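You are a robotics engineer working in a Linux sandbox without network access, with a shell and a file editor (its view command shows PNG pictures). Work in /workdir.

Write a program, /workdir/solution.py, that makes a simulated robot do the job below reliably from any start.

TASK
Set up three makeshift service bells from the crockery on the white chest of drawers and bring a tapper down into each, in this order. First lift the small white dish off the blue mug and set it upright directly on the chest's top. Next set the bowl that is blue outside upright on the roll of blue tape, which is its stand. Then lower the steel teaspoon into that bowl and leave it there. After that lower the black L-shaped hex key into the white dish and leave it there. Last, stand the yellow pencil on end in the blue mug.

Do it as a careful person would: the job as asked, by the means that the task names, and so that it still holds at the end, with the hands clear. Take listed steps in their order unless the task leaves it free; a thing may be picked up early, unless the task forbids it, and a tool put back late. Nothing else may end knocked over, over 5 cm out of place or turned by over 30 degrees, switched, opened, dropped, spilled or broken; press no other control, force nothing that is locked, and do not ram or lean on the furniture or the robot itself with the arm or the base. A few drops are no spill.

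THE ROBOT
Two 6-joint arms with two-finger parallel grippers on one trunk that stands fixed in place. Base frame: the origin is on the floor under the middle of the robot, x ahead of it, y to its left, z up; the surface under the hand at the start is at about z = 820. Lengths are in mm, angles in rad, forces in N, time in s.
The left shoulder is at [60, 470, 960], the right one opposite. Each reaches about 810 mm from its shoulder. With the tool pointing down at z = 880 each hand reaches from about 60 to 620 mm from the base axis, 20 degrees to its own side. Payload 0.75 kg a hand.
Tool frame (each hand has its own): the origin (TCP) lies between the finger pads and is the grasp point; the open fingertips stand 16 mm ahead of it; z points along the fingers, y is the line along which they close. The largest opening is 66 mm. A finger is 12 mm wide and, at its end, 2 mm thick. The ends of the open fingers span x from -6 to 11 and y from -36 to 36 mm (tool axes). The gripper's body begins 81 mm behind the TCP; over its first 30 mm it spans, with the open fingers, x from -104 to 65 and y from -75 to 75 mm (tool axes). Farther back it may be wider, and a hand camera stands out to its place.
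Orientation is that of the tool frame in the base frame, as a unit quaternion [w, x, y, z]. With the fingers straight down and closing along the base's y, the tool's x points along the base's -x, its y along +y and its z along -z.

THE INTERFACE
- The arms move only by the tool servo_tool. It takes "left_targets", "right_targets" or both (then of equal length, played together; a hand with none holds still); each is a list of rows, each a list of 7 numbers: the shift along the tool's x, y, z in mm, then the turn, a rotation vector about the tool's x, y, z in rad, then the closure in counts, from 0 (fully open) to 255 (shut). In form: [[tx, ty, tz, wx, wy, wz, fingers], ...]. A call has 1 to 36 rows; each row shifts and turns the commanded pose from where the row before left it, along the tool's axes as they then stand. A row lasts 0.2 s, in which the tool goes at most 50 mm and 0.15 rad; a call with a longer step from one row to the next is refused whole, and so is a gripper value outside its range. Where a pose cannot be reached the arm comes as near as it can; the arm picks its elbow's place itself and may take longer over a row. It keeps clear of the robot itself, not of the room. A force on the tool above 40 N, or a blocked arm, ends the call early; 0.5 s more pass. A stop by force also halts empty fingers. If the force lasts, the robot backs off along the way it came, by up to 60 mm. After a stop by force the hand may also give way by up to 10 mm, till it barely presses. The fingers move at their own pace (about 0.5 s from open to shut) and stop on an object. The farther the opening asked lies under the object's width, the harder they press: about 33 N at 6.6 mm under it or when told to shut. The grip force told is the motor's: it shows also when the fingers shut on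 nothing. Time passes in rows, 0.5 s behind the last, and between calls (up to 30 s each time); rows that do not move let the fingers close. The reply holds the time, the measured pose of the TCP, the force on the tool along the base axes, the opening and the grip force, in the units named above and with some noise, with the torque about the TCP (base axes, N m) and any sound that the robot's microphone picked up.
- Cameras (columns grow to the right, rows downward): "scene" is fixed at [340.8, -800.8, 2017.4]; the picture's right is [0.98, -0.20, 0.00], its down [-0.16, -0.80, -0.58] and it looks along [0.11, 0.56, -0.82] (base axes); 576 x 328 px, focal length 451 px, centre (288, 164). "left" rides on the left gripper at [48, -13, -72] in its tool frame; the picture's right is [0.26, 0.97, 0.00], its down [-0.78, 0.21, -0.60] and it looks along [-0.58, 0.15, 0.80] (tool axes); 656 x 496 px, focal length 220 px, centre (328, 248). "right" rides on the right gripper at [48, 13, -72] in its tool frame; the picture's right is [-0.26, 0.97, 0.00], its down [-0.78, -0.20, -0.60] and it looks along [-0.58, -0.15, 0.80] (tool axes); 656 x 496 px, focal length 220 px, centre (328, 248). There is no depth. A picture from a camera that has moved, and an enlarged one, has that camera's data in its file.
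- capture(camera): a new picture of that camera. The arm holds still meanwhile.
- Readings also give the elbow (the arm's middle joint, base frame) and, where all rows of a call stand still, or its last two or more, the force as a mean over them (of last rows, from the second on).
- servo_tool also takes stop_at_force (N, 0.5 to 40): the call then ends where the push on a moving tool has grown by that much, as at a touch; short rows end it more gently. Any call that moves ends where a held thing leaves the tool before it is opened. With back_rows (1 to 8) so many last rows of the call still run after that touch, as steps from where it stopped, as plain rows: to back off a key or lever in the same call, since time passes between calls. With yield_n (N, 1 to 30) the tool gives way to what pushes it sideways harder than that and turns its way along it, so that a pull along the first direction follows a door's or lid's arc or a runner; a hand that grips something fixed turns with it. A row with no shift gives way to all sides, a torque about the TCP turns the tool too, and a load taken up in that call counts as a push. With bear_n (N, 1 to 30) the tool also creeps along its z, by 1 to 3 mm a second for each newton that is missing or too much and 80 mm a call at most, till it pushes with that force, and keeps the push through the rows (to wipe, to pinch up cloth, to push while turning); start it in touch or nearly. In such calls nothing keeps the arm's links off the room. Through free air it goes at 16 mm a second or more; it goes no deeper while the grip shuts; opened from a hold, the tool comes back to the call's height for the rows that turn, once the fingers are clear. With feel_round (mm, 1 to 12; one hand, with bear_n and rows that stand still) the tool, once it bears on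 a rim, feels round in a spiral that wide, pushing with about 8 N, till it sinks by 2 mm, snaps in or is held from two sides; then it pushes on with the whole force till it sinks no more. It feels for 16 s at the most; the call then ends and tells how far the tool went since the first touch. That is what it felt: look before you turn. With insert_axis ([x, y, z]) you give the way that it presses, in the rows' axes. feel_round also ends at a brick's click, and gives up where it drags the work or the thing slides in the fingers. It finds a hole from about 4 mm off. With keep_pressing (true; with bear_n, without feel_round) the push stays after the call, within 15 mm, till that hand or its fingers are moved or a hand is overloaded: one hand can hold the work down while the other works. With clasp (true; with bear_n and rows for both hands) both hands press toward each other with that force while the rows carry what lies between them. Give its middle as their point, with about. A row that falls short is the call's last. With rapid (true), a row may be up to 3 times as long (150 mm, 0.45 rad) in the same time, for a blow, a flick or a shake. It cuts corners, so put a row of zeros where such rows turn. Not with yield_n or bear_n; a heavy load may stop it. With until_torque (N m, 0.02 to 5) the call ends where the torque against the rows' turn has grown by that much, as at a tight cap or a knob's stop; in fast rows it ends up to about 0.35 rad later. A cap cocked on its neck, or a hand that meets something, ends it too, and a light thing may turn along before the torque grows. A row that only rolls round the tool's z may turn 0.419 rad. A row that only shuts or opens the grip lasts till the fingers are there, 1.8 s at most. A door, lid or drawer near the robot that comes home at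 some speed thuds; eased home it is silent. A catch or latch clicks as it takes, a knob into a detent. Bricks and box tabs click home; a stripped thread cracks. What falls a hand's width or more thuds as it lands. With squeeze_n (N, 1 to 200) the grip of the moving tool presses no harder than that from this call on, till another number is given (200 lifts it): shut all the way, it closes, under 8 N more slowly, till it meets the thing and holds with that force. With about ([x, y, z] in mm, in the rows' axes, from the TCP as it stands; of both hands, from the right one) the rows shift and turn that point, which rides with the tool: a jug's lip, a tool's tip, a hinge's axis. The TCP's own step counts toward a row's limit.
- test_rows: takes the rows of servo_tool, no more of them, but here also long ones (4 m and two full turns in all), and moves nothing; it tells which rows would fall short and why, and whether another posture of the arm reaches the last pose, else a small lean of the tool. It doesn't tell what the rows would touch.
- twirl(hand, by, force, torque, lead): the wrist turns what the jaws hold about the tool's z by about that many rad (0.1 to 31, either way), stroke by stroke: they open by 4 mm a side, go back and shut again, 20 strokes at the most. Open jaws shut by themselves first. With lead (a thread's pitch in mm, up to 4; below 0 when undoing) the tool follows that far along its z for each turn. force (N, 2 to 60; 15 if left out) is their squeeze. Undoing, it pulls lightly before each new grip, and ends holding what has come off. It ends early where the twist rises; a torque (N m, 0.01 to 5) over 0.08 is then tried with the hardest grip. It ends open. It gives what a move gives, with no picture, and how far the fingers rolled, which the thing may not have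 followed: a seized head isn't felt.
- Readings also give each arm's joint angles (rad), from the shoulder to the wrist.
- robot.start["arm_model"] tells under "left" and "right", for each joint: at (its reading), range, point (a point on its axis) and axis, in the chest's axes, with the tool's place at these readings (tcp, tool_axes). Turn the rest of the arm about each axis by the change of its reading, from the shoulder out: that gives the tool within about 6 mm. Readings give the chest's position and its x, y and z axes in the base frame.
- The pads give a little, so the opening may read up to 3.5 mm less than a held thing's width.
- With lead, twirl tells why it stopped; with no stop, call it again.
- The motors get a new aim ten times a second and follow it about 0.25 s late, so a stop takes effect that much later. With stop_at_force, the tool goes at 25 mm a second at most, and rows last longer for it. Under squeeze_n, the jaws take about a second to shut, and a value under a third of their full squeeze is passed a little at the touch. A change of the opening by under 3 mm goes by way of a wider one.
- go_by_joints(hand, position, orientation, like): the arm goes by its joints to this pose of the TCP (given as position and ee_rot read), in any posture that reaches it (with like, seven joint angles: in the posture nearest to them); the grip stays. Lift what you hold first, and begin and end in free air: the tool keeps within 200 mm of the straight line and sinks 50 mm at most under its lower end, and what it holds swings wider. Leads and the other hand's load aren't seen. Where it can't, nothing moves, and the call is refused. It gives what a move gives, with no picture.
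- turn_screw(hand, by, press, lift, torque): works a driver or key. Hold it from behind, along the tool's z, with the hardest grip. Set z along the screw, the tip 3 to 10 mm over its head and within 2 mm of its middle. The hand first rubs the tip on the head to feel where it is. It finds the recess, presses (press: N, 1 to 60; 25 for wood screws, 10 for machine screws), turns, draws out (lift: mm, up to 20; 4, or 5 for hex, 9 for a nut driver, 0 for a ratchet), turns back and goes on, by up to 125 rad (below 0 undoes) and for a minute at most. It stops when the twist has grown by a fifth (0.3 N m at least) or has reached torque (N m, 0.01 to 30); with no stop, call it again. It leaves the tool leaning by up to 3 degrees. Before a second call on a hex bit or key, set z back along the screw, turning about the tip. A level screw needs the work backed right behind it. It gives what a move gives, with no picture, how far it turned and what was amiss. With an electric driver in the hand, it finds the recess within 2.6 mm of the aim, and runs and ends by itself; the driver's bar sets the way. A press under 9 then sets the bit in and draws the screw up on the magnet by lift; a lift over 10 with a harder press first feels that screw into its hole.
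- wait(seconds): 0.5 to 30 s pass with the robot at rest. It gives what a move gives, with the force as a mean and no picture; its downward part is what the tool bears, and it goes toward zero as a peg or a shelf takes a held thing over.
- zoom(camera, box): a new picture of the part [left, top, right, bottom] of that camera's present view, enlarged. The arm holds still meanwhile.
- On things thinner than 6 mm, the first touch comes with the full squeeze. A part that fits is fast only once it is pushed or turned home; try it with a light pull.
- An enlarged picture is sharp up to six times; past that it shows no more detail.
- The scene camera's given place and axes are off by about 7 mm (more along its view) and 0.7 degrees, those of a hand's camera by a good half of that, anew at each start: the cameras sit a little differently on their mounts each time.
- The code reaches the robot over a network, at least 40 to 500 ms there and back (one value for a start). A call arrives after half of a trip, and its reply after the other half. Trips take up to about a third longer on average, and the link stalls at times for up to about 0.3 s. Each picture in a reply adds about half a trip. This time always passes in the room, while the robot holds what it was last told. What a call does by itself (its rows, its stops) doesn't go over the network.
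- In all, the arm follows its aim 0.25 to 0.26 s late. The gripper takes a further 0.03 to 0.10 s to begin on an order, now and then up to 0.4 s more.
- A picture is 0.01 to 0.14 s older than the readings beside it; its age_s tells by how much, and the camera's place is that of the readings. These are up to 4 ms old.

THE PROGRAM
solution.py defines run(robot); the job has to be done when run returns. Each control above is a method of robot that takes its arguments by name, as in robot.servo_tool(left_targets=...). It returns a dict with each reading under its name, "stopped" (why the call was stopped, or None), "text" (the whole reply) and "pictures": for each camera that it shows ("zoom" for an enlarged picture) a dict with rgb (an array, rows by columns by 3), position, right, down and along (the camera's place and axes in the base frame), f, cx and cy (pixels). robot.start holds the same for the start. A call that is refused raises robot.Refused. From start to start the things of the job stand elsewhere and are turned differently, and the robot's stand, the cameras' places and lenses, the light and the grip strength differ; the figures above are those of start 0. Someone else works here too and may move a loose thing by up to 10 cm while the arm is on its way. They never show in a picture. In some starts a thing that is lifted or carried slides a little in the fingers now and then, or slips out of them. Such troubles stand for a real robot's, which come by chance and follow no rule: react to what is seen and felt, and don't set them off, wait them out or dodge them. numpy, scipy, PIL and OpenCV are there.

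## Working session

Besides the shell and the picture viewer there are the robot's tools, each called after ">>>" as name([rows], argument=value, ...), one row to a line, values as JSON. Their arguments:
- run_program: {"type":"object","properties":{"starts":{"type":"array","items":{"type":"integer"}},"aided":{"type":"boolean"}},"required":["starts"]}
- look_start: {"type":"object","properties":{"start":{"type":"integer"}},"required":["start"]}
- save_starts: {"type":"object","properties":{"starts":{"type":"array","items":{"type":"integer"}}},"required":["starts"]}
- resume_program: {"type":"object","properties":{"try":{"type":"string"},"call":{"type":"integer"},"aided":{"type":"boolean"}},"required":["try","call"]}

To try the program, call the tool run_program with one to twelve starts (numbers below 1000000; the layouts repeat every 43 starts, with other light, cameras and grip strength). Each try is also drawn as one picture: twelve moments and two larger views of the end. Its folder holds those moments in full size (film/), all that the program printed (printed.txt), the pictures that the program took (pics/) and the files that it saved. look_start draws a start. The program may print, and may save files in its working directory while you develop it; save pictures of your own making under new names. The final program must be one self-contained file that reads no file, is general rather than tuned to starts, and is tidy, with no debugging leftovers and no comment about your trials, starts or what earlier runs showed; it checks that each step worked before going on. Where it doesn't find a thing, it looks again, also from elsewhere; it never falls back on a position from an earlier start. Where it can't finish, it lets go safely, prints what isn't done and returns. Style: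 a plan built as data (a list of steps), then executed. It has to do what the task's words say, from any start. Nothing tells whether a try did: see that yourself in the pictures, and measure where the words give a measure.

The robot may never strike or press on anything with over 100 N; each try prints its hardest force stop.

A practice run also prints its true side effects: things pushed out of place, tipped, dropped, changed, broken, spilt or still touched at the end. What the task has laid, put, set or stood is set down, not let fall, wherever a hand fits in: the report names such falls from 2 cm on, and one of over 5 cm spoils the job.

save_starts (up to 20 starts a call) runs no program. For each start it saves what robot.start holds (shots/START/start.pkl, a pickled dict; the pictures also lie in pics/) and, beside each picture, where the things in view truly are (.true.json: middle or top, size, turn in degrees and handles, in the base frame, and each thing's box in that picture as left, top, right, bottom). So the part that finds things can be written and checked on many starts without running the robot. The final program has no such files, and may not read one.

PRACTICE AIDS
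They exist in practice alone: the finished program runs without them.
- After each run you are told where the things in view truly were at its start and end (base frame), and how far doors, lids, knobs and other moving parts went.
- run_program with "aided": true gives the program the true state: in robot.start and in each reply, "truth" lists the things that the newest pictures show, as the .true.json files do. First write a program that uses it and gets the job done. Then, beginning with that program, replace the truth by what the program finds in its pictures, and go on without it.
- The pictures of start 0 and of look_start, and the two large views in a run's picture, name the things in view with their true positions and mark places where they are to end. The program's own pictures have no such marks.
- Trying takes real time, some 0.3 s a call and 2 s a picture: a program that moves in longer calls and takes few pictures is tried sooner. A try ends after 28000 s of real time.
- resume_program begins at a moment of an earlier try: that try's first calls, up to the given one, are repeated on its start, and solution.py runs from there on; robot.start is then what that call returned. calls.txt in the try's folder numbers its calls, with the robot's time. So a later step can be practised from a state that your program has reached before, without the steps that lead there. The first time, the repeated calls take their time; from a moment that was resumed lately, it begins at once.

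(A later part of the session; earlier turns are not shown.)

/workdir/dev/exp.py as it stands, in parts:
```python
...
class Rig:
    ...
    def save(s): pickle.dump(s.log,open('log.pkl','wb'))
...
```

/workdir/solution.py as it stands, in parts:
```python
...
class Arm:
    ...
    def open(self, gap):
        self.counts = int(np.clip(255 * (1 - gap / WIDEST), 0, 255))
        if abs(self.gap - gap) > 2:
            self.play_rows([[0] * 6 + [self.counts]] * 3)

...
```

>>> run_program(starts=[249,250,251,252,253,254,255,256,257,258])

```text
start 249: the program ran to its end; ended at 540 s after 346 calls; force stops 0; side effects: none; picture: runs/059_start249/film.png
truly, at the start (base frame, mm): small dish middle [470.0, -215.0, 926.0], turned 90.0 degrees; white chest top top [511.0, 200.0, 820.0], turned -90.0 degrees; cereal bowl middle [641.0, -114.0, 854.0], turned -153.0 degrees; masking tape middle [477.0, 238.0, 832.0], turned 63.0 degrees; teaspoon middle [440.0, -71.0, 827.0], turned 32.0 degrees; hex key middle [329.0, 96.0, 822.0], turned -16.0 degrees; pencil middle [330.0, -172.0, 824.0], turned -109.0 degrees; mug middle [470.0, -197.0, 867.0], turned 90.0 degrees; lid middle [470.0, 375.0, 1030.0], turned -110.0 degrees; water bottle middle [470.0, 375.0, 926.0], turned -110.0 degrees
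truly, at the end (base frame, mm): small dish middle [356.0, 179.0, 831.0], turned -154.0 degrees; white chest top top [511.0, 200.0, 820.0], turned -90.0 degrees; cereal bowl middle [481.0, 241.0, 871.0], turned -106.0 degrees; masking tape middle [480.0, 241.0, 832.0], turned 63.0 degrees; teaspoon middle [463.0, 222.0, 882.0], turned 46.0 degrees; hex key middle [348.0, 187.0, 839.0], turned -30.0 degrees; pencil middle [479.0, -198.0, 898.0], turned -112.0 degrees; mug middle [470.0, -196.0, 867.0], turned 89.0 degrees; lid middle [470.0, 375.0, 1030.0], turned -110.0 degrees; water bottle middle [470.0, 375.0, 926.0], turned -110.0 degrees
truly, parts that move: top white chest drawer slides from 0 (shut) to 343 (open) mm: 0 at the start, 0 to 0 on the way, 0 at the end; second white chest drawer slides from 0 (shut) to 343 (open) mm: 0 at the start, 0 to 0 on the way, 0 at the end
The three bells are set up, each with its tapper.

start 250: the program ran to its end; ended at 355 s after 247 calls; force stops 0; side effects: none; picture: runs/059_start250/film.png
truly, at the start (base frame, mm): small dish middle [470.0, -113.0, 926.0], turned 90.0 degrees; white chest top top [511.0, 200.0, 820.0], turned -90.0 degrees; cereal bowl middle [530.0, 37.0, 854.0], turned 90.0 degrees; masking tape middle [571.0, 213.0, 832.0], turned -153.0 degrees; teaspoon middle [354.0, 114.0, 827.0], turned -16.0 degrees; hex key middle [394.0, 226.0, 822.0], turned 70.0 degrees; pencil middle [347.0, -120.0, 824.0], turned 101.0 degrees; mug middle [470.0, -95.0, 867.0], turned 90.0 degrees; water bottle middle [470.0, 477.0, 926.0], turned -110.0 degrees; top white chest drawer middle [445.0, 200.0, 696.0], slid to 0.0 (shut 0.0, open 343.0)
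truly, at the end (base frame, mm): small dish middle [387.0, 9.0, 831.0], turned 37.0 degrees; white chest top top [511.0, 200.0, 820.0], turned -90.0 degrees; cereal bowl middle [572.0, 216.0, 871.0], turned 87.0 degrees; masking tape middle [572.0, 215.0, 832.0], turned -153.0 degrees; teaspoon middle [573.0, 189.0, 882.0], turned 89.0 degrees; hex key middle [387.0, -7.0, 838.0], turned 91.0 degrees; pencil middle [488.0, -118.0, 898.0], turned 161.0 degrees; mug middle [470.0, -95.0, 867.0], turned 90.0 degrees
truly, parts that move: top white chest drawer slides from 0 (shut) to 343 (open) mm: 0 at the start, 0 to 0 on the way, 0 at the end
The three bells are set up, each with its tapper.

start 251: the program ran to its end; ended at 480 s after 284 calls; force stops 0; side effects: none; picture: runs/059_start251/film.png
truly, at the start (base frame, mm): small dish middle [551.0, -140.0, 926.0], turned 90.0 degrees; white chest top top [511.0, 100.0, 820.0], turned -90.0 degrees; cereal bowl middle [605.0, 54.0, 854.0], turned 56.0 degrees; masking tape middle [554.0, 247.0, 832.0], turned 21.0 degrees; teaspoon middle [359.0, 48.0, 827.0], turned 23.0 degrees; hex key middle [375.0, 146.0, 822.0], turned -142.0 degrees; pencil middle [362.0, -104.0, 824.0], turned -11.0 degrees; mug middle [551.0, -122.0, 867.0], turned 90.0 degrees
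truly, at the end (base frame, mm): small dish middle [445.0, -23.0, 831.0], turned 90.0 degrees; white chest top top [511.0, 100.0, 820.0], turned -90.0 degrees; cereal bowl middle [555.0, 247.0, 870.0], turned 59.0 degrees; masking tape middle [555.0, 247.0, 832.0], turned 21.0 degrees; teaspoon middle [549.0, 221.0, 883.0], turned 77.0 degrees; hex key middle [457.0, -27.0, 838.0], turned 165.0 degrees; pencil middle [556.0, -123.0, 898.0], turned -107.0 degrees; mug middle [551.0, -122.0, 867.0], turned 90.0 degrees
truly, parts that move: top white chest drawer slides from 0 (shut) to 343 (open) mm: 0 at the start, 0 to 0 on the way, 0 at the end; second white chest drawer slides from 0 (shut) to 343 (open) mm: 0 at the start, 0 to 0 on the way, 0 at the end
The three bells are set up, each with its tapper.

start 252: the program ran to its end; ended at 369 s after 246 calls; force stops 0; side effects: none; picture: runs/059_start252/film.png
truly, at the start (base frame, mm): small dish middle [525.0, -40.0, 926.0], turned 90.0 degrees; white chest top top [511.0, 200.0, 820.0], turned -90.0 degrees; cereal bowl middle [631.0, 154.0, 854.0], turned -96.0 degrees; masking tape middle [597.0, 319.0, 832.0], turned -98.0 degrees; teaspoon middle [309.0, 137.0, 827.0], turned 101.0 degrees; hex key middle [461.0, 330.0, 822.0], turned -174.0 degrees; pencil middle [334.0, -47.0, 824.0], turned 50.0 degrees; mug middle [525.0, -22.0, 867.0], turned 90.0 degrees; lid middle [525.0, 550.0, 1030.0], turned -110.0 degrees
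truly, at the end (base frame, mm): small dish middle [407.0, -112.0, 831.0], turned 88.0 degrees; white chest top top [511.0, 200.0, 820.0], turned -90.0 degrees; cereal bowl middle [597.0, 320.0, 870.0], turned -98.0 degrees; masking tape middle [597.0, 320.0, 832.0], turned -98.0 degrees; teaspoon middle [610.0, 297.0, 883.0], turned 120.0 degrees; hex key middle [416.0, -125.0, 838.0], turned 134.0 degrees; pencil middle [543.0, -39.0, 898.0], turned 177.0 degrees; mug middle [525.0, -23.0, 867.0], turned 90.0 degrees
truly, parts that move: top white chest drawer slides from 0 (shut) to 343 (open) mm: 0 at the start, 0 to 0 on the way, 0 at the end; second white chest drawer slides from 0 (shut) to 343 (open) mm: 0 at the start, 0 to 0 on the way, 0 at the end
The three bells are set up, each with its tapper.

start 253: the program ran to its end; ended at 400 s after 272 calls; force stops 0; side effects: none; picture: runs/059_start253/film.png
truly, at the start (base frame, mm): small dish middle [580.0, -40.0, 926.0], turned 90.0 degrees; white chest top top [511.0, 200.0, 820.0], turned -90.0 degrees; cereal bowl middle [584.0, 191.0, 854.0], turned -5.0 degrees; masking tape middle [679.0, 372.0, 832.0], turned 5.0 degrees; teaspoon middle [363.0, 151.0, 827.0], turned 19.0 degrees; hex key middle [386.0, 256.0, 822.0], turned 160.0 degrees; pencil middle [412.0, -10.0, 824.0], turned 166.0 degrees; mug middle [580.0, -22.0, 867.0], turned 90.0 degrees
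truly, at the end (base frame, mm): small dish middle [362.0, -95.0, 831.0], turned 82.0 degrees; white chest top top [511.0, 200.0, 820.0], turned -90.0 degrees; cereal bowl middle [675.0, 373.0, 871.0], turned -13.0 degrees; masking tape middle [675.0, 373.0, 832.0], turned 4.0 degrees; teaspoon middle [696.0, 385.0, 884.0], turned -144.0 degrees; hex key middle [373.0, -101.0, 838.0], turned 150.0 degrees; pencil middle [579.0, -39.0, 913.0], turned -146.0 degrees; mug middle [578.0, -22.0, 867.0], turned 92.0 degrees
truly, parts that move: top white chest drawer slides from 0 (shut) to 343 (open) mm: 0 at the start, 0 to 0 on the way, 0 at the end; second white chest drawer slides from 0 (shut) to 343 (open) mm: 0 at the start, 0 to 0 on the way, 0 at the end
Setback: the bowl doesn't show where it was.
The three bells are set up, each with its tapper.

start 254: the program ran to its end; ended at 440 s after 268 calls; force stops 0; side effects: none; picture: runs/059_start254/film.png
truly, at the start (base frame, mm): small dish middle [470.0, -282.0, 926.0], turned 90.0 degrees; white chest top top [511.0, 100.0, 820.0], turned -90.0 degrees; cereal bowl middle [645.0, -190.0, 854.0], turned -28.0 degrees; masking tape middle [567.0, 18.0, 832.0], turned 80.0 degrees; teaspoon middle [452.0, -89.0, 827.0], turned -72.0 degrees; hex key middle [443.0, 140.0, 822.0], turned 95.0 degrees; pencil middle [331.0, -140.0, 824.0], turned 134.0 degrees; mug middle [470.0, -264.0, 867.0], turned 90.0 degrees; lid middle [470.0, 308.0, 1030.0], turned -110.0 degrees; water bottle middle [470.0, 308.0, 926.0], turned -110.0 degrees
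truly, at the end (base frame, mm): small dish middle [368.0, 58.0, 831.0], turned 162.0 degrees; white chest top top [511.0, 100.0, 820.0], turned -90.0 degrees; cereal bowl middle [566.0, 16.0, 870.0], turned -58.0 degrees; masking tape middle [566.0, 16.0, 832.0], turned 80.0 degrees; teaspoon middle [592.0, 30.0, 883.0], turned -150.0 degrees; hex key middle [367.0, 45.0, 838.0], turned 89.0 degrees; pencil middle [483.0, -295.0, 898.0], turned 132.0 degrees; mug middle [469.0, -265.0, 867.0], turned 90.0 degrees; lid middle [470.0, 308.0, 1030.0], turned -110.0 degrees; water bottle middle [470.0, 308.0, 926.0], turned -110.0 degrees
truly, parts that move: top white chest drawer slides from 0 (shut) to 343 (open) mm: 0 at the start, 0 to 0 on the way, 0 at the end; second white chest drawer slides from 0 (shut) to 343 (open) mm: 0 at the start, 0 to 0 on the way, 0 at the end
The three bells are set up, each with its tapper.

start 255: the program ran to its end; ended at 373 s after 275 calls; force stops 0; side effects: none; picture: runs/059_start255/film.png
truly, at the start (base frame, mm): small dish middle [499.0, -140.0, 926.0], turned 90.0 degrees; white chest top top [511.0, 100.0, 820.0], turned -90.0 degrees; cereal bowl middle [559.0, 10.0, 854.0], turned 90.0 degrees; masking tape middle [637.0, 260.0, 832.0], turned -40.0 degrees; teaspoon middle [463.0, 164.0, 827.0], turned -14.0 degrees; hex key middle [336.0, 246.0, 822.0], turned 113.0 degrees; pencil middle [332.0, -124.0, 824.0], turned -127.0 degrees; mug middle [499.0, -122.0, 867.0], turned 90.0 degrees; lid middle [499.0, 450.0, 1030.0], turned -110.0 degrees
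truly, at the end (base frame, mm): small dish middle [366.0, 60.0, 831.0], turned 121.0 degrees; white chest top top [511.0, 100.0, 820.0], turned -90.0 degrees; cereal bowl middle [637.0, 260.0, 870.0], turned 103.0 degrees; masking tape middle [637.0, 260.0, 832.0], turned -39.0 degrees; teaspoon middle [655.0, 241.0, 883.0], turned 135.0 degrees; hex key middle [374.0, 48.0, 838.0], turned 120.0 degrees; pencil middle [499.0, -122.0, 897.0], turned -89.0 degrees; mug middle [499.0, -122.0, 867.0], turned 90.0 degrees
truly, parts that move: top white chest drawer slides from 0 (shut) to 343 (open) mm: 0 at the start, 0 to 0 on the way, 0 at the end; second white chest drawer slides from 0 (shut) to 343 (open) mm: 0 at the start, 0 to 0 on the way, 0 at the end
The three bells are set up, each with its tapper.

start 256: the program ran to its end; ended at 467 s after 291 calls; force stops 0; side effects: none; picture: runs/059_start256/film.png
truly, at the start (base frame, mm): small dish middle [531.0, -140.0, 926.0], turned 90.0 degrees; white chest top top [511.0, 100.0, 820.0], turned -90.0 degrees; cereal bowl middle [591.0, 10.0, 854.0], turned 90.0 degrees; masking tape middle [563.0, 240.0, 832.0], turned -142.0 degrees; teaspoon middle [331.0, 33.0, 827.0], turned 112.0 degrees; hex key middle [386.0, 269.0, 822.0], turned -104.0 degrees; pencil middle [455.0, 70.0, 824.0], turned 83.0 degrees; mug middle [531.0, -122.0, 867.0], turned 90.0 degrees; lid middle [531.0, 450.0, 1030.0], turned -110.0 degrees
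truly, at the end (base frame, mm): small dish middle [367.0, -114.0, 831.0], turned 83.0 degrees; white chest top top [511.0, 100.0, 820.0], turned -90.0 degrees; cereal bowl middle [562.0, 240.0, 871.0], turned 134.0 degrees; masking tape middle [563.0, 240.0, 832.0], turned -142.0 degrees; teaspoon middle [331.0, 33.0, 827.0], turned 112.0 degrees; hex key middle [386.0, 269.0, 822.0], turned -104.0 degrees; pencil middle [455.0, 70.0, 824.0], turned 83.0 degrees; mug middle [530.0, -123.0, 867.0], turned 90.0 degrees
truly, parts that move: top white chest drawer slides from 0 (shut) to 343 (open) mm: 0 at the start, 0 to 0 on the way, 0 at the end; second white chest drawer slides from 0 (shut) to 343 (open) mm: 0 at the start, 0 to 0 on the way, 0 at the end
The bowl has been moved.
Setback: the move has to be planned anew.
Setback: the dish doesn't show where it was.
Setback: the dish doesn't show where it was.
Setback: the fingers have no sound grip on the dish.
Setback: the dish doesn't show where it was.
Setback: the dish doesn't show where it was.
Setback: the dish doesn't show where it was.
Setback: the fingers have no sound grip on the dish.
Not done: set the white dish upright on the chest's top.
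Not done: lower the teaspoon into the bowl.
Not done: lower the hex key into the dish.
Not done: stand the pencil on end in the mug.

start 257: the program ran to its end; ended at 456 s after 261 calls; force stops 0; side effects: none; picture: runs/059_start257/film.png
truly, at the start (base frame, mm): small dish middle [520.0, -52.0, 926.0], turned 90.0 degrees; cereal bowl middle [575.0, 156.0, 854.0], turned -86.0 degrees; masking tape middle [655.0, 369.0, 832.0], turned 127.0 degrees; teaspoon middle [400.0, 117.0, 827.0], turned -42.0 degrees; hex key middle [434.0, 308.0, 822.0], turned 138.0 degrees; pencil middle [411.0, -102.0, 824.0], turned 56.0 degrees; mug middle [520.0, -34.0, 867.0], turned 90.0 degrees; lid middle [520.0, 538.0, 1030.0], turned -110.0 degrees
truly, at the end (base frame, mm): small dish middle [397.0, 8.0, 831.0], turned 87.0 degrees; white chest top top [561.0, 150.0, 820.0], turned -90.0 degrees; cereal bowl middle [656.0, 368.0, 871.0], turned -58.0 degrees; masking tape middle [656.0, 368.0, 832.0], turned 127.0 degrees; teaspoon middle [680.0, 378.0, 883.0], turned -150.0 degrees; hex key middle [404.0, 0.0, 839.0], turned 135.0 degrees; pencil middle [538.0, -57.0, 898.0], turned 173.0 degrees; mug middle [520.0, -35.0, 867.0], turned 91.0 degrees
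truly, parts that move: top white chest drawer slides from 0 (shut) to 343 (open) mm: 0 at the start, 0 to 0 on the way, 0 at the end; second white chest drawer slides from 0 (shut) to 343 (open) mm: 0 at the start, 0 to 0 on the way, 0 at the end
Setback: the spoon doesn't show where it was.
The three bells are set up, each with its tapper.

start 258: the program ran to its end; ended at 354 s after 256 calls; force stops 0; side effects: none; picture: runs/059_start258/film.png
truly, at the start (base frame, mm): small dish middle [470.0, -78.0, 926.0], turned 90.0 degrees; white chest top top [511.0, 100.0, 820.0], turned -90.0 degrees; cereal bowl middle [627.0, 67.0, 854.0], turned -57.0 degrees; masking tape middle [668.0, 280.0, 832.0], turned 43.0 degrees; teaspoon middle [393.0, 114.0, 827.0], turned 0.0 degrees; hex key middle [396.0, 225.0, 822.0], turned -124.0 degrees; pencil middle [408.0, 29.0, 824.0], turned -170.0 degrees; mug middle [470.0, -60.0, 867.0], turned 90.0 degrees
truly, at the end (base frame, mm): small dish middle [367.0, -123.0, 831.0], turned 89.0 degrees; white chest top top [511.0, 100.0, 820.0], turned -90.0 degrees; cereal bowl middle [669.0, 280.0, 870.0], turned -58.0 degrees; masking tape middle [668.0, 280.0, 832.0], turned 43.0 degrees; teaspoon middle [687.0, 262.0, 883.0], turned 135.0 degrees; hex key middle [379.0, -140.0, 839.0], turned 135.0 degrees; pencil middle [479.0, -95.0, 898.0], turned -64.0 degrees; mug middle [469.0, -60.0, 867.0], turned 90.0 degrees
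truly, parts that move: top white chest drawer slides from 0 (shut) to 343 (open) mm: 0 at the start, 0 to 0 on the way, 0 at the end; second white chest drawer slides from 0 (shut) to 343 (open) mm: 0 at the start, 0 to 0 on the way, 0 at the end
The three bells are set up, each with its tapper.
```

```bash
cd /workdir; cp solution.py bak/solution_fallback13.py; cat > dev/ends59.py <<'E'
from PIL import Image, ImageDraw
import glob
runs=sorted(glob.glob('runs/059_*'))
W,H=480,400
im=Image.new('RGB',(4*W,3*H))
for i,r in enumerate(runs):
    p=Image.open(sorted(glob.glob(r+'/film/*.png'))[-1]).convert('RGB'); w,h=p.size
    p=p.crop((int(w*.22),int(h*.04),int(w*.80),int(h*.89))).resize((W,H),Image.LANCZOS)
    ImageDraw.Draw(p).text((5,5),r[-3:],fill=(255,0,0)); im.paste(p,((i%4)*W,(i//4)*H))
im.save('out/ends59.png')
E
python dev/ends59.py
```

```text
(no output)
```

View /workdir/out/ends59.png

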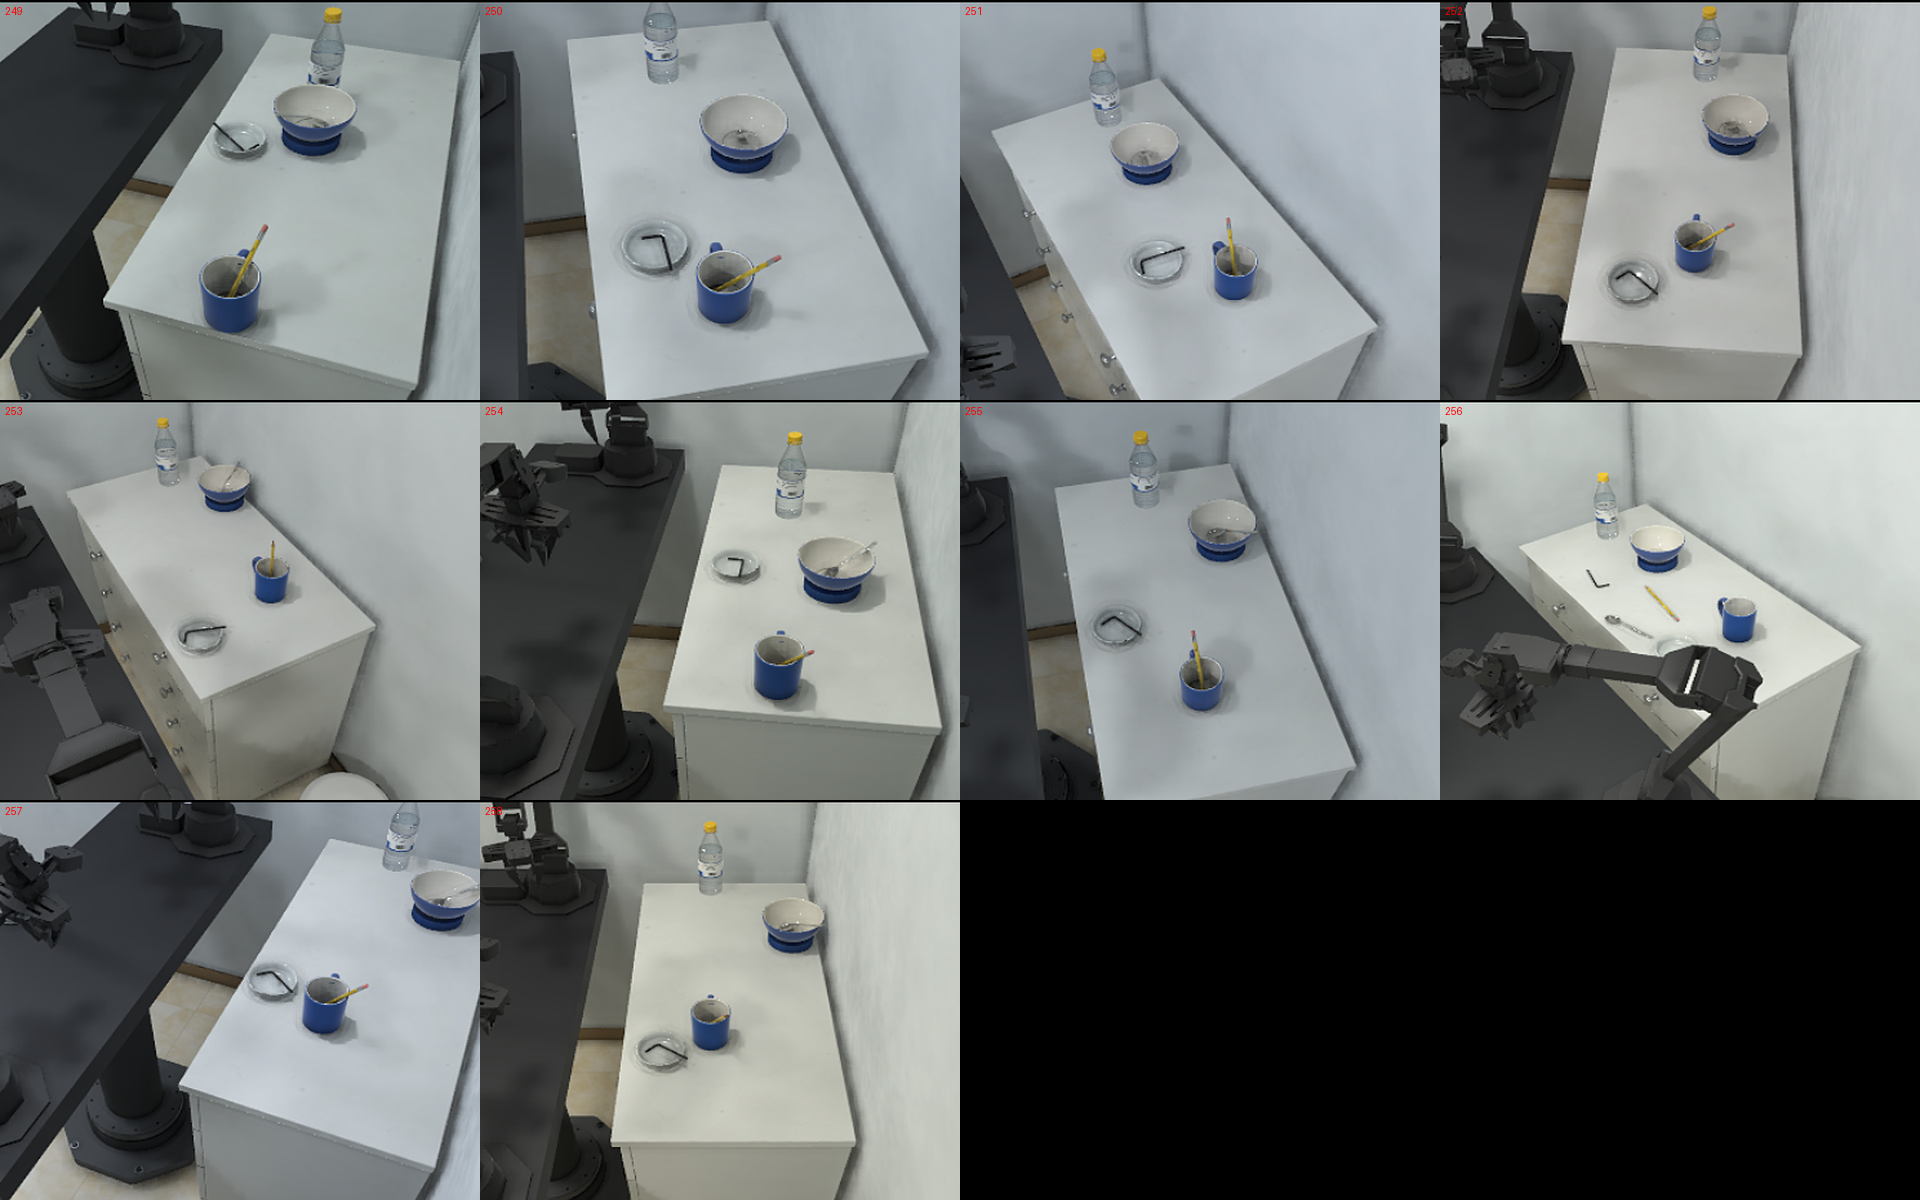

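View /workdir/runs/059_start256/film.png

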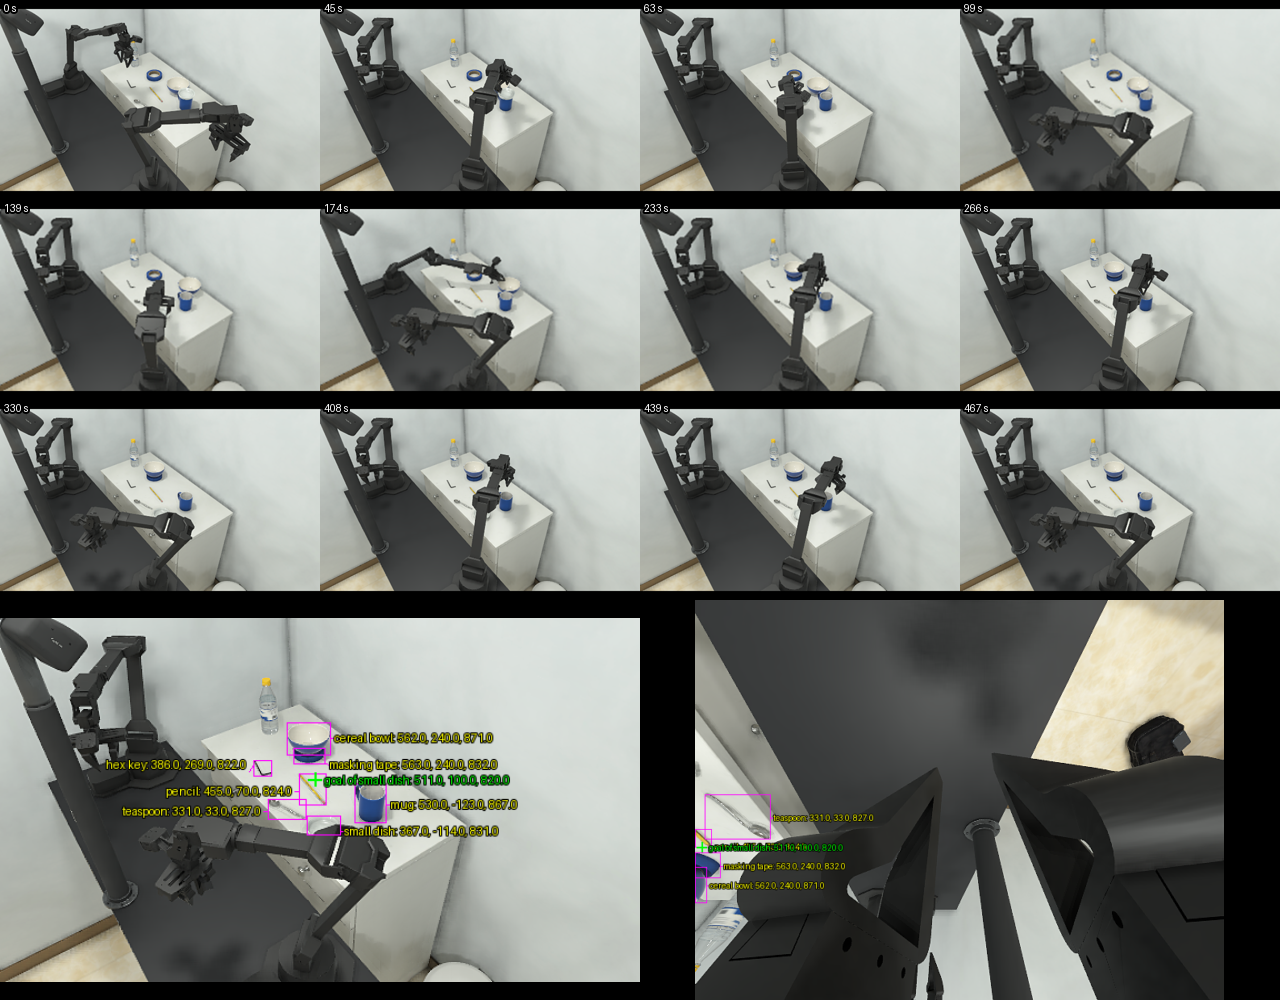

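```bash
cd /workdir; cmp solution.py runs/059_start256/solution.py && echo "same as tested"; grep -nE "note\(|truth|pickle|[^._a-z]open\(|imwrite|imread" solution.py | head
```

```text
same as tested
1013:    def open(self, gap):
```

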